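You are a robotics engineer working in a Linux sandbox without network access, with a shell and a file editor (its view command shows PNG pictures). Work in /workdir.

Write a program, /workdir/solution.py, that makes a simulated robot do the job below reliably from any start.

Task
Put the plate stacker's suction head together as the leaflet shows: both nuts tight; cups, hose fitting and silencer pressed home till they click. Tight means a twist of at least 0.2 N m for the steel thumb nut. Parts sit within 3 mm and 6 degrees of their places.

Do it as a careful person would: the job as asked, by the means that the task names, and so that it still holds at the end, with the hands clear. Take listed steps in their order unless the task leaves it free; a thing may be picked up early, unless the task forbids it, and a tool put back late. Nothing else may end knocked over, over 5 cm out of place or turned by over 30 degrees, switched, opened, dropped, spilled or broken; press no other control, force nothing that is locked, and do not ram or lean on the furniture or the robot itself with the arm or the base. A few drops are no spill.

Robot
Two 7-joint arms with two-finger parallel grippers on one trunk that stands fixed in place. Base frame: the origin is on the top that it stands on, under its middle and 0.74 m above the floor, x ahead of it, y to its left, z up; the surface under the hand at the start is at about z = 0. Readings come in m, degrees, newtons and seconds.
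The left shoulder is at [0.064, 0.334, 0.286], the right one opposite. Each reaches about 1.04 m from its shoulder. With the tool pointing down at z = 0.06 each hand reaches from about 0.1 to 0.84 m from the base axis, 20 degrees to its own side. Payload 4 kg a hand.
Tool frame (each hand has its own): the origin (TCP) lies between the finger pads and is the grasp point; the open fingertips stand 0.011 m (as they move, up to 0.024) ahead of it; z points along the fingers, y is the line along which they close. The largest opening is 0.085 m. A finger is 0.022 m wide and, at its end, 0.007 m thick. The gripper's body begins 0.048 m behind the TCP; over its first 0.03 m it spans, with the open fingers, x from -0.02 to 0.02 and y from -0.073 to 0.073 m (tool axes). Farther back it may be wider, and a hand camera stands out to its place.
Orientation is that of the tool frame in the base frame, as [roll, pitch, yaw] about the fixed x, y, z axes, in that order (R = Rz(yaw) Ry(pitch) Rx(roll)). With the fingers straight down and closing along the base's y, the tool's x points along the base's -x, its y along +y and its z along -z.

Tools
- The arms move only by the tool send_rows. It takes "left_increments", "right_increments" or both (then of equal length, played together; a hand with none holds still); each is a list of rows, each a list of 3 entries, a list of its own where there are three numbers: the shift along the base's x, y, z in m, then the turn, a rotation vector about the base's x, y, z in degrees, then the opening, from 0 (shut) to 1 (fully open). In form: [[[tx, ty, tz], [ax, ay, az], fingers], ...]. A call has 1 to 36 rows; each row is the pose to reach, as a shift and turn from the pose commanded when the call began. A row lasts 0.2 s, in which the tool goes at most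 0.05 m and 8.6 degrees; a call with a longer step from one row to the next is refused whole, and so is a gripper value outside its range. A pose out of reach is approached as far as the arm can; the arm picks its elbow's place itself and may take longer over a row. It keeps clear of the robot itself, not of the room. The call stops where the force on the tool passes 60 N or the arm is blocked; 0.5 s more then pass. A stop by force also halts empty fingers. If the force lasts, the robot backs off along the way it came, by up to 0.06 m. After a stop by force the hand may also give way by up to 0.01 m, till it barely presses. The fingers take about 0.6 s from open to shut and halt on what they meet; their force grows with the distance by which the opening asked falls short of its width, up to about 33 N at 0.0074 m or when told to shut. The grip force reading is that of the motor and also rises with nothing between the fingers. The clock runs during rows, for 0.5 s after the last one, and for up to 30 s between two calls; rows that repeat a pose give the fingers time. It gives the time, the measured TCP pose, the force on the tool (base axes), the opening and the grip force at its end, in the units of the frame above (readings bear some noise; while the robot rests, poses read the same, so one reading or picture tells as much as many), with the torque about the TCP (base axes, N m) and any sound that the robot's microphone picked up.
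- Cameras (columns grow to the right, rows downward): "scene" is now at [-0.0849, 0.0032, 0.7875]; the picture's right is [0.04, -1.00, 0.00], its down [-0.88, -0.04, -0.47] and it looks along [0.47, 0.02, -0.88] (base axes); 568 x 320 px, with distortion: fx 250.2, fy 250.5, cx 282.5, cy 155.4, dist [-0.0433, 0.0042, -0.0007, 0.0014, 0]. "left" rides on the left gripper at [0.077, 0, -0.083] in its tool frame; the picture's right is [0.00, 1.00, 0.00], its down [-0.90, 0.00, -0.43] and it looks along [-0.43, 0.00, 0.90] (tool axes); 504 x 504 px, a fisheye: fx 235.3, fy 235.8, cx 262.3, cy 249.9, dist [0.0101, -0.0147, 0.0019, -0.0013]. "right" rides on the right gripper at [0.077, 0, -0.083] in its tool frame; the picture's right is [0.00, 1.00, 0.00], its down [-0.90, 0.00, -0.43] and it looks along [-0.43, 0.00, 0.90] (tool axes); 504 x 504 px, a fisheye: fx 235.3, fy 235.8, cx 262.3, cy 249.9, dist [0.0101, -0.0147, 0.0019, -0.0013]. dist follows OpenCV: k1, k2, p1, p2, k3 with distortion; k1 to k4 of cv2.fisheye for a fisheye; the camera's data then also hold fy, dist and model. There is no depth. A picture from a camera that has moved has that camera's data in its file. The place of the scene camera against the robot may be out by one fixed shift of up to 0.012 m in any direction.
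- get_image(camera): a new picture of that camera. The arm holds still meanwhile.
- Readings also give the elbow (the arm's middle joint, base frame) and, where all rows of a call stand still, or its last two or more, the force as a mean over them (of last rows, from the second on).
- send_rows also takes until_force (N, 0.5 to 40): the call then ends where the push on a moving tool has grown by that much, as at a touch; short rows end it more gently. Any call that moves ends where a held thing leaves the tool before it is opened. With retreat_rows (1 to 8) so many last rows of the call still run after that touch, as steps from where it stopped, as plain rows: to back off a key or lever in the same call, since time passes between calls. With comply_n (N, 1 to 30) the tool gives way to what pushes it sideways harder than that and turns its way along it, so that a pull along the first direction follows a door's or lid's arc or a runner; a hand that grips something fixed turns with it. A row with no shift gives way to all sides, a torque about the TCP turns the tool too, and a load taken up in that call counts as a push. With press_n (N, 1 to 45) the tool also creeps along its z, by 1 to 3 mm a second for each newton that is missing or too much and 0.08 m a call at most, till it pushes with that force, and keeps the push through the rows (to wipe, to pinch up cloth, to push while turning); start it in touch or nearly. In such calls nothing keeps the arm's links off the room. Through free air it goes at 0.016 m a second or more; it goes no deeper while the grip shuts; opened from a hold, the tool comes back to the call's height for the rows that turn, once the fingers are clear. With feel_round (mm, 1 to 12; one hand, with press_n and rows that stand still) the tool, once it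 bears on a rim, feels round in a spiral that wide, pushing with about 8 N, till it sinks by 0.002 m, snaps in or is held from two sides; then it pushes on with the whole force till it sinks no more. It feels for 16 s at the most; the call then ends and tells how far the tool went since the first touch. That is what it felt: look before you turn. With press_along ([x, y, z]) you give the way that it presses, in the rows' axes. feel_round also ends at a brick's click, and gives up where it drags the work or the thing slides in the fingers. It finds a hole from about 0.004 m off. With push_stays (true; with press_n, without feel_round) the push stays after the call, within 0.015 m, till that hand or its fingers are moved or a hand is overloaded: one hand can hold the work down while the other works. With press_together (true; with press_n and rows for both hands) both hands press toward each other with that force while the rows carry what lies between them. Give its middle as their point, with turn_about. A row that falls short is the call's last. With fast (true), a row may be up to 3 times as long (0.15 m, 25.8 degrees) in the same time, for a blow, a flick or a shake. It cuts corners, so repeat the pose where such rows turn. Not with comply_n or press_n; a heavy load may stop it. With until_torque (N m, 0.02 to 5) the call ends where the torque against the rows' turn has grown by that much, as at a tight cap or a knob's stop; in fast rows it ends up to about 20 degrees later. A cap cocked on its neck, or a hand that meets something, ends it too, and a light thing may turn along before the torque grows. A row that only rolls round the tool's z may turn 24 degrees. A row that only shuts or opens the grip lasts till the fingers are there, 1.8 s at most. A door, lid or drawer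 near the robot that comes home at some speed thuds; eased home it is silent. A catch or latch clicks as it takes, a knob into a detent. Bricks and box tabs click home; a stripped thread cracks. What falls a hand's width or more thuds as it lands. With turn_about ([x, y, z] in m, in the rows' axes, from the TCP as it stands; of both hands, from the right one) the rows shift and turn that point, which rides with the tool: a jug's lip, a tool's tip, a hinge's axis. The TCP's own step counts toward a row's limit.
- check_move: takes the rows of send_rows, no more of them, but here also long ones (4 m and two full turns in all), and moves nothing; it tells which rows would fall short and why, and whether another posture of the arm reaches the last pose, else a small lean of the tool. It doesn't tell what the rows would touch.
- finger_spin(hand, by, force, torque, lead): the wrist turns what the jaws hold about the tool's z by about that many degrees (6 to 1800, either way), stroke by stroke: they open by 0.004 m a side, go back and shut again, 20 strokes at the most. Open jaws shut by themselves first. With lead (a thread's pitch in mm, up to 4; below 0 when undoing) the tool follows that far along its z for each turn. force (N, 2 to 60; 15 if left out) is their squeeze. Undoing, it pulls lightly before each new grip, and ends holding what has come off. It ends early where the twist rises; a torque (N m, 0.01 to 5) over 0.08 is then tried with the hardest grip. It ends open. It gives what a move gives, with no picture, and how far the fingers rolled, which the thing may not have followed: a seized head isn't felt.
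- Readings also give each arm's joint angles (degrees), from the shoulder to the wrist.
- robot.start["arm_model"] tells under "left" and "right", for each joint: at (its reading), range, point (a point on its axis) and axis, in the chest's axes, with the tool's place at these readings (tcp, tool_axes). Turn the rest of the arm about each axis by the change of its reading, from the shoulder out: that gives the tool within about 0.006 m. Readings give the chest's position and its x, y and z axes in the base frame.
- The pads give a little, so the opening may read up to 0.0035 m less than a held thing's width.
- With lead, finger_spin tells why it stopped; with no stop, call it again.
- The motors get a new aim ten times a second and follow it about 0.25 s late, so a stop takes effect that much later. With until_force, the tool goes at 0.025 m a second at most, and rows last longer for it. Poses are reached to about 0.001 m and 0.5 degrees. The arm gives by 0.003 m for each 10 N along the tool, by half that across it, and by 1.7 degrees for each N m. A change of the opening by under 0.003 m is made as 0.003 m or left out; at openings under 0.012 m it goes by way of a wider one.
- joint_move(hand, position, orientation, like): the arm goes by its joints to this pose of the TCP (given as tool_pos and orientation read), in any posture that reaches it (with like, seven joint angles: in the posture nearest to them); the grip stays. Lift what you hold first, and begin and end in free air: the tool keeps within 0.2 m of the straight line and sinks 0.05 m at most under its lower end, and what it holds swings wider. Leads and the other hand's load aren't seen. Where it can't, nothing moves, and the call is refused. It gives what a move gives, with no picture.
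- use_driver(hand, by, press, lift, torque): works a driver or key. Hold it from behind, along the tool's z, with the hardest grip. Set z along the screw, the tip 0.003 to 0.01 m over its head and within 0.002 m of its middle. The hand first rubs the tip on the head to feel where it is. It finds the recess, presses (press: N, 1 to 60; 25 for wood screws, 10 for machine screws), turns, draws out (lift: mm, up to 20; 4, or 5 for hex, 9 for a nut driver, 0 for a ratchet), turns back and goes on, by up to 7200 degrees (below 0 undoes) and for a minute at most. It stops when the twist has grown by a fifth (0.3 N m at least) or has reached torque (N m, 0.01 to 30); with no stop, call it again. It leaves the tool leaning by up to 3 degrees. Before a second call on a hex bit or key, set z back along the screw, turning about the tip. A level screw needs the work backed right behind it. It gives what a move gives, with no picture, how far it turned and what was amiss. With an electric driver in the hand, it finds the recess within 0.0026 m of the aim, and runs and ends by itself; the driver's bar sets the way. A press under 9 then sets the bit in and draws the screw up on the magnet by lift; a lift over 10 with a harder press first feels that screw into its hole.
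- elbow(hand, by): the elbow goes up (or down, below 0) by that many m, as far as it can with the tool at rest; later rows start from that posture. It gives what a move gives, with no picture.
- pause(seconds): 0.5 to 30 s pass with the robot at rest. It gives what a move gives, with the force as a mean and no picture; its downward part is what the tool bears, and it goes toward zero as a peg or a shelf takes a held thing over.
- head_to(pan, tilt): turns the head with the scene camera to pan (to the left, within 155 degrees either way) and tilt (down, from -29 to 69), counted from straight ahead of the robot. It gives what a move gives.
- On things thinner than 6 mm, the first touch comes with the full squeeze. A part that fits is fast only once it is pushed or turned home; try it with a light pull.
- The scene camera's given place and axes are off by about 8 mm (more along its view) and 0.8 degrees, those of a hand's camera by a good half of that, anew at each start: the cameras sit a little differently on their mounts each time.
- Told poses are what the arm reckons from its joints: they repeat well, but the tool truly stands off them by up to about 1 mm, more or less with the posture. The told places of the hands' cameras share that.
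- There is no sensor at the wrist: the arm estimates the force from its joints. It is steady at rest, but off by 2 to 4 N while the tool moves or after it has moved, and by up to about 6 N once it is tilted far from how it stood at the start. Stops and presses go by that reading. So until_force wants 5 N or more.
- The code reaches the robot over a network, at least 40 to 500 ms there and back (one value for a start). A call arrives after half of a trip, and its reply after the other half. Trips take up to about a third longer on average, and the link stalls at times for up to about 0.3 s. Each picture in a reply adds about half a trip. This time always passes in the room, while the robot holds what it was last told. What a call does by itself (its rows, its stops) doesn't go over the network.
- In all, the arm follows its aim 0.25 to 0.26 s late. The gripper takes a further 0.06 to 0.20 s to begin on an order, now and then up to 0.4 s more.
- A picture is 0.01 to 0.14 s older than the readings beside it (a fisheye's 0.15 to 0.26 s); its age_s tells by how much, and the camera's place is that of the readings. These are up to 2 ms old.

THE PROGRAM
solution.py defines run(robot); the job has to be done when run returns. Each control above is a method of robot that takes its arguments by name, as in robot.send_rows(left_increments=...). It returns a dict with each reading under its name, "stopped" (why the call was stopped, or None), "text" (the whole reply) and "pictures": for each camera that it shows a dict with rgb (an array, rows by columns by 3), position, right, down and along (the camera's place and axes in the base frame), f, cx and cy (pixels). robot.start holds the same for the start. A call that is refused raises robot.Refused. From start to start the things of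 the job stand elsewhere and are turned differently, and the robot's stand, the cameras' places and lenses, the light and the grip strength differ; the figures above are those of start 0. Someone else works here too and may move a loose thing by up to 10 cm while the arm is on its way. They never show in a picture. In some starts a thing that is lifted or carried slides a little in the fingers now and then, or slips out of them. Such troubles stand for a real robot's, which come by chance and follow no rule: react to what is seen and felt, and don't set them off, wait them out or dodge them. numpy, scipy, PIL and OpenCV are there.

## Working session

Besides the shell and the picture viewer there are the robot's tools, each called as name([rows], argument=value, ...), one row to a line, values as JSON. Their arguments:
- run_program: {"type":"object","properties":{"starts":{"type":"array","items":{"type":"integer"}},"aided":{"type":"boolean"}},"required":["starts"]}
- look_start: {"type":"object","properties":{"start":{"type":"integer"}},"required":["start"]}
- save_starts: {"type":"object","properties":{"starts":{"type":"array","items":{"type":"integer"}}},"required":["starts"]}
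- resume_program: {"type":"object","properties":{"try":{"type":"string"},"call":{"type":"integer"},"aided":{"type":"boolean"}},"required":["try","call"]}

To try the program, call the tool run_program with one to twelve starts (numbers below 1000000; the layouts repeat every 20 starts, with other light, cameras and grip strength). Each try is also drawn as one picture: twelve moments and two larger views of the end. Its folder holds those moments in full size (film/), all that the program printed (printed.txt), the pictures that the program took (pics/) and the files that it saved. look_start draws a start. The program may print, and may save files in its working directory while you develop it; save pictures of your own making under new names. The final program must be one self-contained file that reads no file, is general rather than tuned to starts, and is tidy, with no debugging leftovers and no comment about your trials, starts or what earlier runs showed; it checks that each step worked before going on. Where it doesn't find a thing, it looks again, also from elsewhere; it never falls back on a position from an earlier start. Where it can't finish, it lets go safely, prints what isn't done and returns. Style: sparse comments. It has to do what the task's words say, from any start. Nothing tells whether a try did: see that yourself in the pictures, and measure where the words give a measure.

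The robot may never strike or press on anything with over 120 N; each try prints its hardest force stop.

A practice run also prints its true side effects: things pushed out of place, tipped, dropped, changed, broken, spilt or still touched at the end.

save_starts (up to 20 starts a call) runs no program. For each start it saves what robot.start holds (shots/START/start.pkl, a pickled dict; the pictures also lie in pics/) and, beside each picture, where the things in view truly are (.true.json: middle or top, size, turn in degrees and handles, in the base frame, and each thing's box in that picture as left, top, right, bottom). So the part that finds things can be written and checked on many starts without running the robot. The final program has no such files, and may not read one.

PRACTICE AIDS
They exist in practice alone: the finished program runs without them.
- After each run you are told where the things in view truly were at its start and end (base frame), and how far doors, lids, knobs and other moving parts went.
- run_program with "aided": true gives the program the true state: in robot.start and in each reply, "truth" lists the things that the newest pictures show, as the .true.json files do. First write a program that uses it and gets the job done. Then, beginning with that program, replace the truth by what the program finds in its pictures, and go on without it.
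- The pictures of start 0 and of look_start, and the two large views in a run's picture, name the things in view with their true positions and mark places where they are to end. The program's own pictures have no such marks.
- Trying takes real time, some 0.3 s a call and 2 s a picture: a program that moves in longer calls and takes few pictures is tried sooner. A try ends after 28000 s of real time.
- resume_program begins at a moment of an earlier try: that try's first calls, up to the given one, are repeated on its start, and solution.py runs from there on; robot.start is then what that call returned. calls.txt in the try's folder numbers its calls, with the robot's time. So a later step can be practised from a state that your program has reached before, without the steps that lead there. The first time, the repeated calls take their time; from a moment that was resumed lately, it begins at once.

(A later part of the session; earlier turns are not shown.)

```bash
cd /workdir; cat src/a_geometry.py src/b_kinematics.py src/c_shapes.py src/d_camera.py
```

```text
"""Assembles the plate stacker's suction head in the order of its leaflet."""
import collections
import contextlib
import functools
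import itertools

import cv2
import numpy as np
from scipy.optimize import least_squares
from scipy.sparse.csgraph import dijkstra
from scipy.spatial.transform import Rotation

MM = 1e-3
EX, EY, EZ = np.eye(3)
CAMERA_AT = np.array([0.077, 0.0, -0.083])
DOWN = np.diag([-1.0, 1.0, -1.0])


class Trouble(Exception):
    """A step did not work out; it may be tried again."""


class Refusal(Trouble):
    """The robot would not make a move."""


def unit(v):
    v = np.asarray(v, float)
    return v / (np.linalg.norm(v, axis=-1, keepdims=True) + 1e-12)


def turn(vector):
    return Rotation.from_rotvec(vector).as_matrix()


def about_z(degrees):
    return turn(np.radians(degrees) * EZ)


def rotvec(R):
    return Rotation.from_matrix(R).as_rotvec()


def angle(a, b):
    return float(np.degrees(np.arccos(np.clip(unit(a) @ unit(b), -1, 1))))


def attitude(yaw=0.0, tilt=0.0, side=0.0):
    """Tool axes: fingers down, the camera toward the robot; tilt swings the fingers away from the camera."""
    return about_z(yaw) @ turn(np.radians(side) * EX) @ turn(-np.radians(tilt) * EY) @ DOWN


def frame_of(axis):
    z = unit(axis)
    x = unit(np.cross(EY if abs(z[1]) < 0.9 else EX, z))
    return np.column_stack([x, np.cross(z, x), z])


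class Pose:
    def __init__(self, p=(0, 0, 0), R=np.eye(3)):
        self.p, self.R = np.array(p, float), np.array(R, float)

    def __call__(self, points):
        return np.asarray(points, float) @ self.R.T + self.p

    def __mul__(self, other):
        return Pose(self(other.p), self.R @ other.R)

    def inv(self):
        return Pose(-self.p @ self.R, self.R.T)

    def local(self, points):
        return (np.asarray(points, float) - self.p) @ self.R

    def shifted(self, d):
        return Pose(self.p + d, self.R)

    def nudged(self, v):
        """Moved by a shift and a rotation vector in its own axes."""
        return self * Pose(v[:3], turn(v[3:6]))

    @property
    def axis(self):
        return self.R[:, 2]


# ---------------------------------------------------------------- kinematics

def spin(k, a):
    """Rotations by the angles a about axis k (1 is y, 2 is z)."""
    i, j = (k + 1) % 3, (k + 2) % 3
    R = np.zeros(np.shape(a) + (3, 3))
    R[..., k, k] = 1
    R[..., i, i] = R[..., j, j] = np.cos(a)
    R[..., j, i] = np.sin(a)
    R[..., i, j] = -np.sin(a)
    return R


def wrap(a):
    return (a + np.pi) % (2 * np.pi) - np.pi


class Chain:
    """A shoulder-elbow-wrist arm whose joints turn about z, y, z, y, z, y, z when it stands upright."""
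    AXES = (2, 1, 2, 1, 2, 1, 2)

    def __init__(self, model, chest):
        points = np.array(model['point'] + [model['tcp']])
        R, self.links, self.signs = np.eye(3), [], []
        for i, k in enumerate(self.AXES):
            axis = unit(model['axis'][i])
            self.signs.append(np.sign((R @ axis)[k]))
            R = R @ turn(-np.radians(model['at'][i]) * axis)
            self.links.append(R @ (points[i + 1] - points[i]))
        self.signs = np.array(self.signs)
        self.tool = np.diag(np.sign(np.diag(R @ np.array(model['tool_axes']).T)))
        self.foot = points[0] + chest
        self.low, self.high = np.radians(model['range']).T

    def forward(self, q):
        """Joint points with the TCP last, joint axes and tool axes for joint angles of shape (n, 7)."""
        R, points, axes = np.eye(3), [np.tile(self.foot, (len(q), 1))], []
        for i, k in enumerate(self.AXES):
            R = R @ spin(k, self.signs[i] * q[:, i])
            axes.append(R[:, :, k] * self.signs[i])
            points.append(points[-1] + R @ self.links[i])
        return np.stack(points, 1), np.stack(axes, 1), R @ self.tool

    def pose(self, q):
        points, _, R = self.forward(q[None])
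        return Pose(points[0, -1], R[0])

    def track(self, q, p, R, steps=4):
        """Least joint motion from q to the poses (p, R); also tells which were reached."""
        for _ in range(steps):
            points, axes, now = self.forward(q)
            miss = np.concatenate([p - points[:, -1], rotvec(R @ now.transpose(0, 2, 1))], 1)
            J = np.concatenate([np.cross(axes, points[:, -1:] - points[:, :-1]), axes], 2)
            dq = (J @ np.linalg.solve(J.transpose(0, 2, 1) @ J + 1e-5 * np.eye(6), miss[..., None]))[..., 0]
            q = q + np.clip(dq, -0.3, 0.3)
        return q, np.abs(miss).max(1) < 1e-3

    def postures(self, p, R, swivels):
        """Joint angles of shape (poses, variants, 7) for a set of upper-arm rolls and both wrist flips."""
        upper, fore, hand = (sum(link[2] for link in self.links[i:i + 2]) for i in (1, 3, 5))
        reach = p - R[:, :, 2] * hand - self.foot - self.links[0][2] * EZ
        bend = np.arccos(np.clip(((reach ** 2).sum(1) - upper ** 2 - fore ** 2) / (2 * upper * fore), -1, 1))
        found = []
        for roll in np.radians(swivels):
            vx, vy = fore * np.sin(bend) * np.cos(roll), fore * np.sin(bend) * np.sin(roll)
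            out = np.sqrt(np.maximum(reach[:, 0] ** 2 + reach[:, 1] ** 2 - vy ** 2, 1e-6))
            lean = np.arctan2(out, reach[:, 2]) - np.arctan2(vx, upper + fore * np.cos(bend))
            pan = np.arctan2(reach[:, 1], reach[:, 0]) - np.arctan2(vy, out)
            W = (spin(2, pan) @ spin(1, lean) @ spin(2, roll) @ spin(1, bend)).transpose(0, 2, 1) @ R @ self.tool
            for s in (1, -1):
                wrist = [np.arctan2(s * W[:, 1, 2], s * W[:, 0, 2]), s * np.arccos(np.clip(W[:, 2, 2], -1, 1)),
                         np.arctan2(s * W[:, 2, 1], -s * W[:, 2, 0])]
                found.append(np.column_stack([pan, lean, np.full(len(p), roll), bend] + wrist) * self.signs)
        q = np.stack(found, 1)
        n = q.shape[1]
        q, reached = self.track(q.reshape(-1, 7), np.repeat(p, n, 0), np.repeat(R, n, 0))
        return wrap(q).reshape(-1, n, 7), reached.reshape(-1, n)

    def margins(self, q):
        return np.degrees(np.minimum(q - self.low, self.high - q))


# ---------------------------------------------------------------- shapes of the robot and the station

TABLE, STEEL, DARK, PLEATS, BRASS, BRONZE, BLUE, RED, SHADE, OTHER = range(10)


class Shape:
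    """A box, or a cylinder about its z axis when round. A pad widens it for collision checks."""

    def __init__(self, pose, half, skin=OTHER, round=False, pad=0.0):
        self.pose, self.half, self.skin, self.round, self.pad = pose, np.array(half, float), skin, round, pad

    def placed(self, pose):
        return Shape(pose * self.pose, self.half, self.skin, self.round, self.pad)

    def distance(self, points):
        d = np.abs(self.pose.local(points))
        if self.round:
            d = np.stack([np.hypot(d[..., 0], d[..., 1]), d[..., 2]], -1) - self.half[1:]
        else:
            d = d - self.half
        return np.linalg.norm(np.maximum(d, 0), axis=-1) + np.minimum(d.max(-1), 0) - self.pad

    def hit(self, origin, rays):
        """How far each ray runs before it meets the shape."""
        o, d = self.pose.local(origin), rays @ self.pose.R + 1e-12
        a, b = (-self.half - o) / d, (self.half - o) / d
        near, far = np.minimum(a, b).max(-1), np.maximum(a, b).min(-1)
        if self.round:
            k = d[..., 0] ** 2 + d[..., 1] ** 2
            mid = -(d[..., :2] @ o[:2]) / k
            span = mid ** 2 - (o[:2] @ o[:2] - self.half[0] ** 2) / k
            root = np.sqrt(np.maximum(span, 0))
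            near, far = np.maximum(near, mid - root), np.minimum(far, mid + root)
        return np.where((near < far) & (near > 0), near, np.inf)

    def surface(self, spacing):
        counts = np.ceil(2 * self.half / spacing).astype(int) + 1
        grid = np.stack(np.meshgrid(*[np.linspace(-1, 1, n) for n in counts]), -1).reshape(-1, 3)
        grid = grid[np.abs(grid).max(1) == 1]
        if self.round:
            grid[:, :2] /= np.maximum(np.hypot(grid[:, :1], grid[:, 1:2]), 1)
        return self.pose(grid * self.half)


def block(x, y, z, skin=OTHER, pad=0.0):
    """A box from its ranges in mm."""
    ranges = np.array([x, y, z]) * MM
    return Shape(Pose(ranges.mean(1)), np.ptp(ranges, axis=1) / 2, skin, pad=pad)


def rod(a, b, radius, skin=OTHER, pad=0.0):
    a, b = np.array(a, float), np.array(b, float)
    return Shape(Pose((a + b) / 2, frame_of(b - a)), [radius, radius, np.linalg.norm(b - a) / 2], skin, True, pad)


def top_of(shape):
    return shape.pose.p[2] + np.abs(shape.pose.R[2]) @ shape.half


def clearance(shapes, points, radii=0.0, enough=0.03):
    """Least gap between the shapes and each set of spheres; points has the shape (sets, spheres, 3)."""
    radii = np.broadcast_to(radii, points.shape[:-1])
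    gaps = np.full(points.shape[:-1], enough)
    low, high = points.min((0, 1)), points.max((0, 1))
    for shape in shapes:
        reach = np.abs(shape.pose.R) @ shape.half + shape.pad + enough
        a, b = shape.pose.p - reach, shape.pose.p + reach
        if (a > high + radii.max()).any() or (b < low - radii.max()).any():
            continue
        near = (points[..., 2] - radii < b[2]) & (points[..., 1] + radii > a[1]) & (points[..., 1] - radii < b[1])
        gaps[near] = np.minimum(gaps[near], shape.distance(points[near]) - radii[near])
    return gaps.min(-1)


def fingertip(width):
    """How far the fingertips stand ahead of the TCP."""
    return np.sqrt(0.0575 ** 2 - (width / 2 - 0.0057) ** 2) - 0.033


def gripper_shapes(width):
    """The pads first, then the linkage and the palm, in tool axes."""
    h, tip = width / 2 / MM, fingertip(width) / MM
    swing = 0.8 * (1 - h / 42.5) - 0.13
    crank = (30.6 + 31.8 * np.cos(swing), -83 + 31.8 * np.sin(swing))
    pads = [block((-11, 11), (h, h + 7), (tip - 38, tip)), block((-9, 9), (h + 7, h + 12.5), (tip - 38, tip - 6))]
    links = [block((-14, 14), (h + 1, h + 16), (tip - 52, tip - 38))]
    knee = (h + 25.5, tip - 50.5)
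    for a, b, wide in (((13.2, -77), (h + 7.5, tip - 44), 19.5), (crank, knee, 18), ((h + 9, tip - 41), knee, 14)):
        a, b = np.array([0, *a]) * MM, np.array([0, *b]) * MM
        along = unit(b - a)
        pose = Pose((a + b) / 2, np.column_stack([EX, np.cross(along, EX), along]))
        links.append(Shape(pose, [wide * MM, 0.0065, np.linalg.norm(b - a) / 2 + 0.004]))
    half_turn = Pose(R=about_z(180))
    return (pads + [s.placed(half_turn) for s in pads],
            links + [s.placed(half_turn) for s in links] + [block((-20, 20), (-25, 25), (-100, -48))])


@functools.lru_cache(64)
def gripper_spheres(width):
    pads, links = gripper_shapes(width)
    groups = [(s.surface(0.0056), 0.0) for s in pads] + [(s.surface(0.014), 0.002) for s in links]
    groups += [([(0, y, -0.082) for y in (-0.028, 0.028)], 0.022),
               (circle((0, 0, -0.086), 0.053, 24)[0], 0.002), (circle((0, 0, -0.103), 0.037, 10)[0], 0.017),
               ([(0, 0, -0.138)], 0.054), ([(0, 0, z) for z in np.arange(-0.17, -0.31, -0.022)], 0.044),
               ([(0.084, 0, -0.1)], 0.028), ([(0.053, 0, -0.112)], 0.02),
               ([(0.056, y, -0.158) for y in (-0.03, 0, 0.03)], 0.027)]
    return np.vstack([g for g, _ in groups]), np.concatenate([np.full(len(g), r) for g, r in groups])


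def limb_spheres(points):
    """Spheres along the upper arm and the forearm, from joint points of shape (n, 8, 3)."""
    upper, fore = np.linspace(0.35, 1, 8)[:, None], np.linspace(0.1, 1, 9)[:, None]
    centres = [points[:, 1:2] * (1 - upper) + points[:, 3:4] * upper, points[:, 3:4] * (1 - fore) + points[:, 5:6] * fore]
    return np.concatenate(centres, 1), np.r_[np.full(8, 0.06), np.linspace(0.06, 0.05, 9)]


POST = [rod((0, 0, 0), (0, 0, 0.09), 0.055, pad=0.003), block((-130, 66), (-28, 28), (88, 107), pad=0.004),
        rod((0, 0, 0.1), (-0.11, 0, 0.8), 0.03, pad=0.01)]
BEHIND_POST = block((-900, -100), (-1, 1), (0, 1200))
UNSEEN = [block((-2000, 2000), (-2000, 2000), (-100, 120)), block((400, 2000), (-2000, 2000), (0, 230)),
          block((650, 2000), (-2000, 2000), (0, 2000))]

# The station in its own frame: the origin is on the table under the middle of the manifold bar.
BAR_TOP = 0.052
PLATE_SEAT = 0.067
PLATE_TOP = 0.073
STUD_TOP = 0.0855
BORES = [(x, y) for x in (0.017, -0.017) for y in (0.036, -0.036)]
STUDS = [(0.0, 0.078), (0.0, -0.078)]
AIR_IN, EXHAUST = (0.0, 0.119), (0.0, -0.119)
PLATE_REST = Pose((0.1, 0.26, 0.012), about_z(90))
STEM_RACK = [(0.004, 0.217 + 0.042 * k, 0.006) for k in range(4)]
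TABLE_TOP = block((-360, 460), (-620, 620), (-100, 0), TABLE)
FIXTURES = [
    TABLE_TOP,
    block((-400, 480), (620, 2000), (-100, 10)),
    block((475, 600), (-2000, 2000), (-100, 1500)),
    block((-52, 52), (-150, 150), (0, 8), BLUE),
    block((-32, 32), (-135, 135), (8, 52), STEEL),
    block((-64, 24), (196, 364), (0, 32), STEEL), block((-64, 24), (184, 376), (0, 4), STEEL),
    block((-64, 24), (-364, -196), (0, 20), STEEL), block((-64, 24), (-376, -184), (0, 4), STEEL),
    block((68, 132), (200, 208), (0, 12), STEEL), block((68, 132), (312, 320), (0, 12), STEEL),
    block((90, 110), (208, 312), (0, 4), STEEL),
    block((-32, -14), (99, 135), (51, 52.1)), block((-32, -14), (-135, -99), (51, 52.1)),
    *[block((-44, 44), (y - 14, y + 14), (8, 38), BLUE) for y in (-99, 99)],
    *[rod((-0.049, y, 0.023), (0.049, y, 0.023), 0.005, STEEL) for y in (-0.099, 0.099)],
    *[rod((x, y, BAR_TOP), (x, y, top), r, STEEL) for x, y in STUDS for top, r in ((PLATE_SEAT, 0.008), (STUD_TOP, 0.004))],
]


def leaflet_shapes(pose, spare=0.0):
    """The leaflet and the stand behind it; pose is the middle of its lower edge."""
    face = pose * Pose(R=turn(np.radians(30) * EY))
    half = 210 + spare / MM
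    return [block((0, 150), (-half, half), (0, 300), pad=0.006 + spare).placed(face)]


# ---------------------------------------------------------------- pictures

def camera_pose(picture):
    u, _, vt = np.linalg.svd(np.column_stack([picture['right'], picture['down'], picture['along']]))
    return Pose(picture['position'], u @ vt)


def sample(image, uv):
    flat = np.asarray(uv, np.float32).reshape(-1, 2)
    grid = np.zeros((len(flat) // 1024 * 1024 + 1024, 2), np.float32)
    grid[:len(flat)] = flat
    values = cv2.remap(image, grid.reshape(-1, 1024, 2), None, cv2.INTER_LINEAR)
    return values.reshape((-1,) + image.shape[2:])[:len(flat)].reshape(np.shape(uv)[:-1] + image.shape[2:])


class View:
    """A picture with the pose of its camera; for a hand's camera also the tool's pose and opening."""

    def __init__(self, picture, cam, tool=None, width=0.0, robot=()):
        self.cam, self.tool, self.width, self.robot = cam, tool, width, list(robot)
        self.rgb = cv2.GaussianBlur(np.asarray(picture['rgb'], np.float32), (0, 0), 0.6)
        self.f = np.array([picture['f'], picture.get('fy', picture['f'])])
        self.centre = np.array([picture['cx'], picture['cy']])
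        self.k = np.array(picture.get('dist', np.zeros(5)), float)
        self.fisheye = picture.get('model') == 'fisheye'

    def bend(self, theta):
        t, k = theta ** 2, self.k
        return 1 + t * (k[0] + t * (k[1] + t * (k[2] + t * k[3])))

    def project(self, points, cam=None):
        q = (cam or self.cam).local(points)
        if self.fisheye:
            r = np.hypot(q[..., :1], q[..., 1:2]) + 1e-12
            theta = np.minimum(np.arctan2(r, q[..., 2:]), 1.5)
            return q[..., :2] / r * theta * self.bend(theta) * self.f + self.centre
        xy = np.clip(q[..., :2] / np.maximum(q[..., 2:], 1e-3), -2, 2)
        r2 = (xy ** 2).sum(-1, keepdims=True)
        return xy * (1 + r2 * (self.k[0] + r2 * self.k[1])) * self.f + self.centre

    def rays(self, uv):
        xy = (np.asarray(uv, float) - self.centre) / self.f
        r = theta = np.linalg.norm(xy, axis=-1, keepdims=True) + 1e-12
        for _ in range(4):
            theta = r / self.bend(theta)
        return np.concatenate([xy / r * np.sin(theta), np.cos(theta)], -1) @ self.cam.R.T

    def inside(self, uv, margin=6):
        size = np.array(self.rgb.shape[1::-1])
        framed = ((uv > margin) & (uv < size - margin)).all(-1)
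        return framed & (np.linalg.norm(uv - self.centre, axis=-1) < 250 - margin) if self.fisheye else framed

    def in_sight(self, points, shapes, slack=0.0015):
        """Which points show in the picture with neither the robot nor one of the shapes before them."""
        away = points - self.cam.p
        far = np.linalg.norm(away, axis=-1)
        seen = self.inside(self.project(points))
        for shape in self.robot + list(shapes):
            seen &= shape.hit(self.cam.p, away / far[..., None]) > far - slack
        return seen

    def normals(self, points, tangents):
        uv = self.project(points)
        along = unit(self.project(points + 1e-4 * tangents) - uv)
        return uv, along[:, ::-1] * (1, -1)

    def steps(self, uv, normal, offsets):
        """Colour change per pixel across a line, at offsets along its normal."""
        along = normal[:, ::-1] * (-1, 1)
        at = uv[:, None] + offsets[:, None] * normal[:, None]
        change = sum(sample(self.rgb, at + 0.6 * normal[:, None] + s * along[:, None])
                     - sample(self.rgb, at - 0.6 * normal[:, None] + s * along[:, None]) for s in (-0.8, 0, 0.8))
        return np.linalg.norm(change, axis=-1) / 3.6

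    def edges(self, points, tangents, reach):
        """The picture's edge next to each point of an outline: its pixel, its normal and whether there is one."""
        uv, normal = self.normals(points, tangents)
        offsets = np.arange(-reach - 0.5, reach + 0.6, 0.25)
        g = self.steps(uv, normal, offsets)
        peak = (g[:, 1:-1] >= g[:, :-2]) & (g[:, 1:-1] > g[:, 2:])
        worth = peak * np.sqrt(g[:, 1:-1]) * np.exp(-0.7 * (offsets[1:-1] / reach) ** 2)
        i, k = np.arange(len(g)), worth.argmax(1) + 1
        a, b, c = g[i, k - 1], g[i, k], g[i, k + 1]
        offset = offsets[k] + 0.125 * np.clip((a - c) / (a - 2 * b + c - 1e-9), -1, 1)
        return uv + offset[:, None] * normal, normal, (worth.max(1) > 0) & (b > 4)


def circle(centre, radius, n):
    a = (np.arange(n) + 0.5) * 2 * np.pi / n
    return np.c_[radius * np.cos(a), radius * np.sin(a), 0 * a] + centre, np.c_[-np.sin(a), np.cos(a), 0 * a]


def stroke(a, b, n):
    a, b = np.array(a, float), np.array(b, float)
    return a + (np.arange(n)[:, None] + 0.5) / n * (b - a), np.tile(unit(b - a), (n, 1))


def rectangle(hx, hy, z, spacing=0.008):
    corners = np.array([(-hx, -hy, z), (hx, -hy, z), (hx, hy, z), (-hx, hy, z)])
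    return [stroke(a, b, int(np.linalg.norm(b - a) / spacing)) for a, b in zip(corners, np.roll(corners, -1, 0))]


def joined(curves):
    return np.vstack([c[0] for c in curves]), np.vstack([c[1] for c in curves])


def bar_outline(bores=True):
    curves = rectangle(0.03175, 0.135, BAR_TOP) + rectangle(0.052, 0.15, 0.0078, 0.012)
    curves += [circle((x, y, BAR_TOP), 0.00525, 16) for x, y in (AIR_IN, EXHAUST)]
    if bores:
        curves += [circle((0, 0, BAR_TOP), 0.0114, 28)] + [circle((x, y, BAR_TOP), 0.00837, 20) for x, y in BORES]
    return joined(curves)


def fit_edges(views, place, outlines, start, spread, reaches=(3, 2, 1.5), prior=None):
    """Fits parameters so that the outlines fall on the pictures' edges.

    place(v, i) gives the outline's pose and the camera's pose for view i, outlines(v, i) its visible points and
    tangents. spread holds the parameters' standard deviations about prior. Returns them and the share that fits.
    """
    v, spread = np.array(start, float), np.array(spread, float)
    prior = v.copy() if prior is None else prior
    share = 0.0
    for reach in reaches:
        matches, total = [], 0
        for i, view in enumerate(views):
            pose, cam = place(v, i)
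            points, tangents = outlines(v, i)
            if len(points):
                seen = view.cam * cam.inv() * pose
                uv, normal, found = view.edges(seen(points), tangents @ seen.R.T, reach)
                matches.append((i, points[found], uv[found], normal[found]))
                total += len(points)
        if sum(len(m[1]) for m in matches) < 8:
            return v, 0.0

        def misses(u):
            gaps = []
            for i, points, uv, normal in matches:
                pose, cam = place(u, i)
                gaps.append(((views[i].project(pose(points), cam) - uv) * normal).sum(1))
            return np.concatenate(gaps)

        scale = max(0.35, reach / 4)
        for _ in range(3):
            r = misses(v)
            J = np.column_stack([(misses(v + 1e-6 * e) - r) / 1e-6 for e in np.eye(len(v))])
            weight = 1 / (1 + (r / scale) ** 2) / 0.7 ** 2
            v = v - np.linalg.solve((J.T * weight) @ J + np.diag(spread ** -2), (J.T * weight) @ r + (v - prior) / spread ** 2)
        share = (np.abs(misses(v)) < 0.8).sum() / total
    return v, share
```

```bash
cd /workdir; cat src/e1_station.py src/e2_parts.py
```

```text
# ---------------------------------------------------------------- finding the station

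def rough_station(view):
    """Matches the blue plate, the grey bar on it and the table around it in a top view of the scene picture."""
    cell = 0.004
    x, y = np.meshgrid(np.arange(-0.1, 0.8, cell), np.arange(-0.8, 0.8, cell), indexing='ij')
    layers = []
    for z in (0.008, BAR_TOP):
        rgb = sample(view.rgb, view.project(np.stack([x, y, np.full_like(x, z)], -1))) + 8
        layers.append(np.log(rgb[..., 2] / rgb[..., 0]))
    table = np.median(layers[0][(np.abs(x - 0.25) < 0.2) & (np.abs(y) < 0.35)])
    low, high = (layer - table for layer in layers)
    blue, plain, grey = low > 0.8, np.abs(low) < 0.12, (high > 0.15) & (high < 0.7)
    u, v = np.meshgrid(np.arange(-50, 51) * cell, np.arange(-50, 51) * cell, indexing='ij')
    best, found = 1.6, None
    for yaw in range(-30, 31, 2):
        a, b, _ = np.moveaxis(np.stack([u, v, 0 * u], -1) @ about_z(yaw), -1, 0)
        zones = ((blue, (a > -0.052) & (a < -0.032) & (np.abs(b) < 0.15)),
                 (grey, (np.abs(a) < 0.03) & (np.abs(b) < 0.135)),
                 (plain, ((a > -0.075) & (a < -0.056) & (np.abs(b) < 0.15))
                  | ((np.abs(a + 0.01) < 0.05) & (np.abs(np.abs(b) - 0.165) < 0.012))))
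        shares = [cv2.filter2D(mask.astype(np.float32), -1, np.float32(zone / zone.sum())) for mask, zone in zones]
        score = np.where(shares[0] > 0.4, sum(shares), 0)
        i = np.unravel_index(score.argmax(), score.shape)
        if score[i] > best:
            best, found = score[i], Pose((x[i], y[i], 0), about_z(yaw))
    return found


def match_outline(view, pose, outline, shifts, yaws):
    """The pose, among shifted and turned ones, whose outline lies on the strongest edges."""
    points, tangents = outline
    best, found = -1.0, pose
    for yaw in yaws:
        turned = Pose(pose.p, about_z(yaw) @ pose.R)
        world = turned(points)
        _, normal = view.normals(world, tangents @ turned.R.T)
        uv = view.project(world + shifts[:, None])
        change = np.linalg.norm(sample(view.rgb, uv + 1.5 * normal) - sample(view.rgb, uv - 1.5 * normal), axis=-1)
        score = (np.minimum(change, 50) * view.inside(uv)).mean(1)
        if score.max() > best:
            best, found = score.max(), turned.shifted(shifts[score.argmax()])
    return found


def grid(reach, step, heights=(0.0,)):
    side = np.arange(-reach, reach + step / 2, step)
    return np.array(list(itertools.product(side, side, heights)))


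def station_edges(view, pose, outline, shapes=()):
    points, tangents = outline
    seen = view.in_sight(pose(points), [s.placed(pose) for s in FIXTURES] + list(shapes))
    return points[seen], tangents[seen]


def fit_mount(views, mount, station):
    """The camera's pose on the hand and the bar's pose that agree best with all views."""
    outline = bar_outline()
    bar = match_outline(views[0], station, outline, grid(0.045, 0.0018), np.arange(-4, 4.1, 1))
    loose = []
    for view in views:
        rough = match_outline(view, bar, outline, grid(0.015, 0.0015, (-0.006, -0.002, 0.002, 0.006)), (-1, 0, 1))
        visible = station_edges(view, rough, outline)
        v, _ = fit_edges([view], lambda v, i: (rough.nudged(v), view.cam), lambda v, i: visible, np.zeros(6),
                         [0.01] * 3 + [0.02] * 3, (4, 3, 2))
        loose.append(rough.nudged(v))

    def place(v, i):
        return Pose(bar.p + v[6:9], turn(v[9] * EZ) @ bar.R), views[i].tool.shifted(v[10 + 3 * i:13 + 3 * i]) * mount.nudged(v)

    def disagreement(v):
        corners = np.array([(x, y, BAR_TOP) for x in (-0.03, 0.03) for y in (-0.1, 0.1)])
        gaps = [cam.local(pose(corners)) - view.cam.local(seen(corners))
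                for (pose, cam), view, seen in zip((place(v, i) for i in range(len(views))), views, loose)]
        return np.r_[np.ravel(gaps) / 0.0005, (v - prior) / spread]

    spread = np.array([0.006] * 3 + [0.012] * 3 + [0.02, 0.02, 0.0007, 0.1] + [0.0002] * 3 * len(views))
    prior = np.zeros(len(spread))
    prior[8] = -bar.p[2]
    v = least_squares(disagreement, prior, x_scale=spread, loss='soft_l1').x
    visible = [station_edges(view, seen, outline) for view, seen in zip(views, loose)]
    v, share = fit_edges(views, place, lambda v, i: visible[i], v, spread, (2.5, 1.5, 1.5), prior)
    return mount.nudged(v), place(v, 0)[0], share


# ---------------------------------------------------------------- the parts

class Grasp:
    """The tool's pose in a part's frame and the part's width between the pads."""

    def __init__(self, tool, width, cost=0.0):
        self.tool, self.width, self.cost, self.short = tool, width, cost, 0.0
        self.corners = tool([(a, b * (width / 2 + 0.007), fingertip(width)) for a in (-0.011, 0.011) for b in (-1, 1)])
        self.low = self.corners[:, 2].min()


def tool_at(R, height, width, x, depth):
    """The tool's pose that has this height of a part's axis depth mm into the pads and x mm off their middle."""
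    return Pose(height * EZ - R @ (x * MM, 0, fingertip(width) - depth * MM), R)


def between_pads(tool, width, heights):
    line = tool.local(heights[:, None] * EZ)
    return (np.abs(line[:, 0]) < 0.0105) & (line[:, 2] < fingertip(width) - 0.0005)


class Kind:
    """A turned part. Its outline lists (radius, height, skin up to the next point) in mm from foot to top.

    To seat it, the pads take it at one of the tilts between the heights of zone and stay above floor.
    In its seat it is sunk that deep. A soft part gives under each pad.
    """
    rolls = range(0, 360, 15)

    def __init__(self, name, outline, zone, width, sunk=0, floor=-99, bore=0, give=0,
                 tilts=(0, 15, -15, 30, -30, 40, 50, 60, -45, -60)):
        self.name, self.zone, self.width, self.tilts = name, np.array(zone) * MM, width * MM, tilts
        self.sunk, self.floor, self.bore, self.give = sunk * MM, floor * MM, bore * MM, give * MM
        self.outline = np.array(outline)[:, :2] * MM
        self.radius, self.length = self.outline.max(0)
        self.sections = [(a, b, point[2]) for a, b, point in zip(self.outline, self.outline[1:], outline) if b[1] > a[1]]
        self.body = [rod(a[1] * EZ, b[1] * EZ, max(a[0], b[0]), skin) for a, b, skin in self.sections]
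        self.core = [rod(a[1] * EZ, b[1] * EZ, min(a[0], b[0]) - 0.0002) for a, b, _ in self.sections]
        self.pieces = np.array([np.vstack([circle(z * EZ, r, 16)[0] for r, z in (a, b)]) for a, b, _ in self.sections])

    @property
    def size(self):
        """How far it reaches from its middle."""
        return np.linalg.norm(self.pieces - self.length / 2 * EZ, axis=-1).max()

    def rests(self):
        """The ways it can rest on a level top, as poses about its middle."""
        r, z = self.outline.T
        centre = np.average((z[1:] + z[:-1]) / 2, weights=(r[1:] + r[:-1]) ** 2 * np.diff(z))
        pitch = min(np.radians(np.arange(-25, 25.1, 0.5)), key=lambda a: (r * np.cos(a) - (z - centre) * np.sin(a)).max())
        axes = [EZ, -EZ][:1 + (self is not NUT)]
        axes += [about_z(yaw) @ (np.cos(pitch), 0, np.sin(pitch)) for yaw in range(0, 360, 15)]
        return [self.resting(frame_of(axis)) for axis in axes]

    def steady_rests(self):
        """The upright and the lying rests in which it may be set down."""
        upright = [rest for rest in self.rests() if rest.axis[2] > 0.9 and self.outline[0, 0] > 0.006]
        lying = [rest for rest in self.rests() if abs(rest.axis[2]) < 0.9]
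        return upright[::3], lying[::2]

    def tipped(self, rest):
        """The pose, on the way from standing on its head, from which it falls into a lying rest."""
        return self.resting(frame_of(unit(rest.axis * (1, 1, 0)) - 0.3 * EZ))

    def resting(self, R):
        pose = Pose(-R[:, 2] * self.length / 2, R)
        r, z = self.outline.T
        return pose.shifted(-(pose.p[2] + z * R[2, 2] - r * np.hypot(*R[:2, 2])).min() * EZ)

    def edges(self, eye):
        """Rims and side outlines as seen from eye, in the part's own frame."""
        curves = [circle(z * EZ, r, int(r / 0.0003)) for r, z in self.outline]
        curves += [circle(z * EZ, self.bore, 14) for z in (0, self.length) if self.bore]
        for (r0, z0), (r1, z1), _ in self.sections:
            cosine = (r0 + (r1 - r0) / (z1 - z0) * (eye[2] - z0)) / np.hypot(*eye[:2])
            for side in (1, -1) if abs(cosine) < 0.9 and z1 - z0 > 0.003 else ():
                out = turn(side * np.arccos(cosine) * EZ) @ unit(eye * (1, 1, 0))
                curves.append(stroke(r0 * out + z0 * EZ, r1 * out + z1 * EZ, int((z1 - z0) / 0.0015)))
        return joined(curves)

    @functools.cache
    def seating_grasps(self):
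        """Per tilt a list of grasps across the zone, best first. Some have to let go short of the seat."""
        choices, span = [], np.ptp(self.zone)
        for tilt in self.tilts:
            found = []
            for x, depth in itertools.product(range(-10, 11, 2), range(15)):
                grasp = Grasp(tool_at(attitude(0, tilt), self.zone.mean(), self.width, x, depth), self.width)
                contact = between_pads(grasp.tool, self.width, np.linspace(*self.zone, 40)).mean() * span
                grasp.short = max(0.0, self.sunk + 0.0012 - grasp.low)
                grasp.cost = ((tilt / 50) ** 2 * (1 if tilt > 0 else 1.6) + abs(tilt) / 50 + grasp.short / 0.008 + abs(x) / 20
                              + 2 * (1 - min(1.0, contact / min(span - 0.002, 0.018))) + depth / 1000)
                if contact > min(0.007, 0.7 * span) and grasp.low > self.floor and grasp.short <= max(0.6 * self.sunk, 0):
                    found.append(grasp)
            choices.append(sorted(found, key=lambda grasp: grasp.cost))
        return choices

    @functools.cache
    def staging_grasps(self):
        """Lists of grasps anywhere across the part or on its ends, for setting it down again."""
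        choices, heights = [], np.arange(0.0005, self.length, 0.001)
        radii = np.interp(heights, self.outline[:, 1], self.outline[:, 0])
        for tilt, height in itertools.product((0, 30, 45, 60, 75, 90, 105, 120, 135, 150, -30, -60, -90, -120, -150), heights[3::4]):
            R, found = attitude(0, tilt), []
            for depth in range(10, 0, -1):
                held = radii[between_pads(tool_at(R, height, self.width, 0, depth), self.width, heights)]
                contact, width = (held > held.max() - 0.001 - self.give).sum(), 2 * held.max()
                if contact > 5:
                    cost = 2 * (1 - min(1.0, contact / 9)) + 100 * (self.width - width) + 20 * abs(height - self.zone.mean())
                    found.append(Grasp(tool_at(R, height, width, 0, depth), width, max(cost, 0) + 0.01 * abs(depth - 6)))
            choices.append(sorted(found, key=lambda grasp: grasp.cost))
        for lean in (0, 20, -20):
            R = attitude(0, 90) @ about_z(90) @ turn(np.radians(lean) * EY)
            choices.append([Grasp(tool_at(R, self.length / 2, self.length, 0, depth), self.length, 1.2) for depth in range(8, 1, -1)])
        return choices


class Plate(Kind):
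    rolls = (0, 180)

    def __init__(self):
        super().__init__('keeper plate', [(28, 0, STEEL), (28, 6, STEEL)], zone=(0, 6), width=56, sunk=-8, tilts=(0,))
        self.body = self.core = [block((-94, 94), (-28, 28), (0, 6), DARK)]
        self.pieces = np.array([block((x, x + 47), (-28, 28), (0, 6)).surface(1) for x in range(-94, 94, 47)])
        self.sections = self.sections * len(self.pieces)

    def rests(self):
        return [Pose(R=about_z(yaw)) for yaw in range(0, 180, 5)]

    def staging_grasps(self):
        return self.seating_grasps()

    def edges(self, eye):
        top = self.length * (eye[2] > 0)
        holes = [circle((y, x, top), r, 18) for places, r in ((BORES, 0.00575), (STUDS, 0.0045)) for x, y in places]
        return joined(rectangle(0.094, 0.028, top, 0.004) + holes)


FILTER = Kind('dust filter', [(9.5, 0, DARK), (11, 2, DARK), (11, 4, PLEATS), (11, 28, DARK), (11, 38, DARK)],
              zone=(26, 38), width=22, sunk=24)
BUSH = Kind('guide bush', [(8, 0, BRASS), (8, 23, BRASS), (11, 23, BRASS), (11, 32, BRASS)],
            zone=(23, 32), width=22, sunk=23, bore=4.4)
STEM = Kind('plunger stem', [(4, 0, STEEL), (4, 26, STEEL), (8, 26, STEEL), (8, 30, STEEL), (5, 30, STEEL), (5, 55, STEEL),
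                             (3.25, 55, STEEL), (3.25, 65, STEEL)], zone=(33, 55), width=10, sunk=26, floor=32)
NUT = Kind('thumb nut', [(12.7, 0, STEEL), (12.7, 15, STEEL)], zone=(3, 15), width=25, bore=4, tilts=(0,))
CUP = Kind('suction cup', [(8, 0, RED), (8, 9, RED), (12, 13, RED), (10, 17, RED), (14, 22, RED)],
           zone=(12, 22), width=28, give=5, tilts=(0,))
FITTING = Kind('hose fitting', [(5, 0, STEEL), (5, 12.5, STEEL), (7.5, 12.5, STEEL), (7.5, 21, BLUE), (8.3, 21, BLUE),
                                (8.3, 37, BLUE)], zone=(21, 37), width=16.6, sunk=12.5)
SILENCER = Kind('silencer', [(5, 0, BRASS), (5, 12.5, BRASS), (8, 12.5, BRASS), (8, 24, BRONZE), (7.5, 24, BRONZE),
                             (4.5, 44, BRONZE)], zone=(12.5, 24), width=16, sunk=12.5)
PLATE = Plate()
ALIKE = [[BUSH, SILENCER], [NUT, FILTER, STEM], [CUP], [FITTING], [PLATE]]


class Part:
    """Its pose has the origin at the middle of the foot and z toward the top. A fixed part counts as scenery."""

    def __init__(self, kind, pose, sure=False):
        self.kind, self.pose, self.sure = kind, pose, sure
        self.range, self.fixed = np.inf, False

    @property
    def middle(self):
        return self.pose(self.kind.length / 2 * EZ)

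    def shapes(self):
        return [shape.placed(self.pose) for shape in self.kind.body]

    def moved(self, v):
        """The pose after a shift and a turn about the part's middle."""
        R = turn(v[3:6])
        return Pose(self.middle + v[:3] + R @ (self.pose.p - self.middle), R @ self.pose.R)
```

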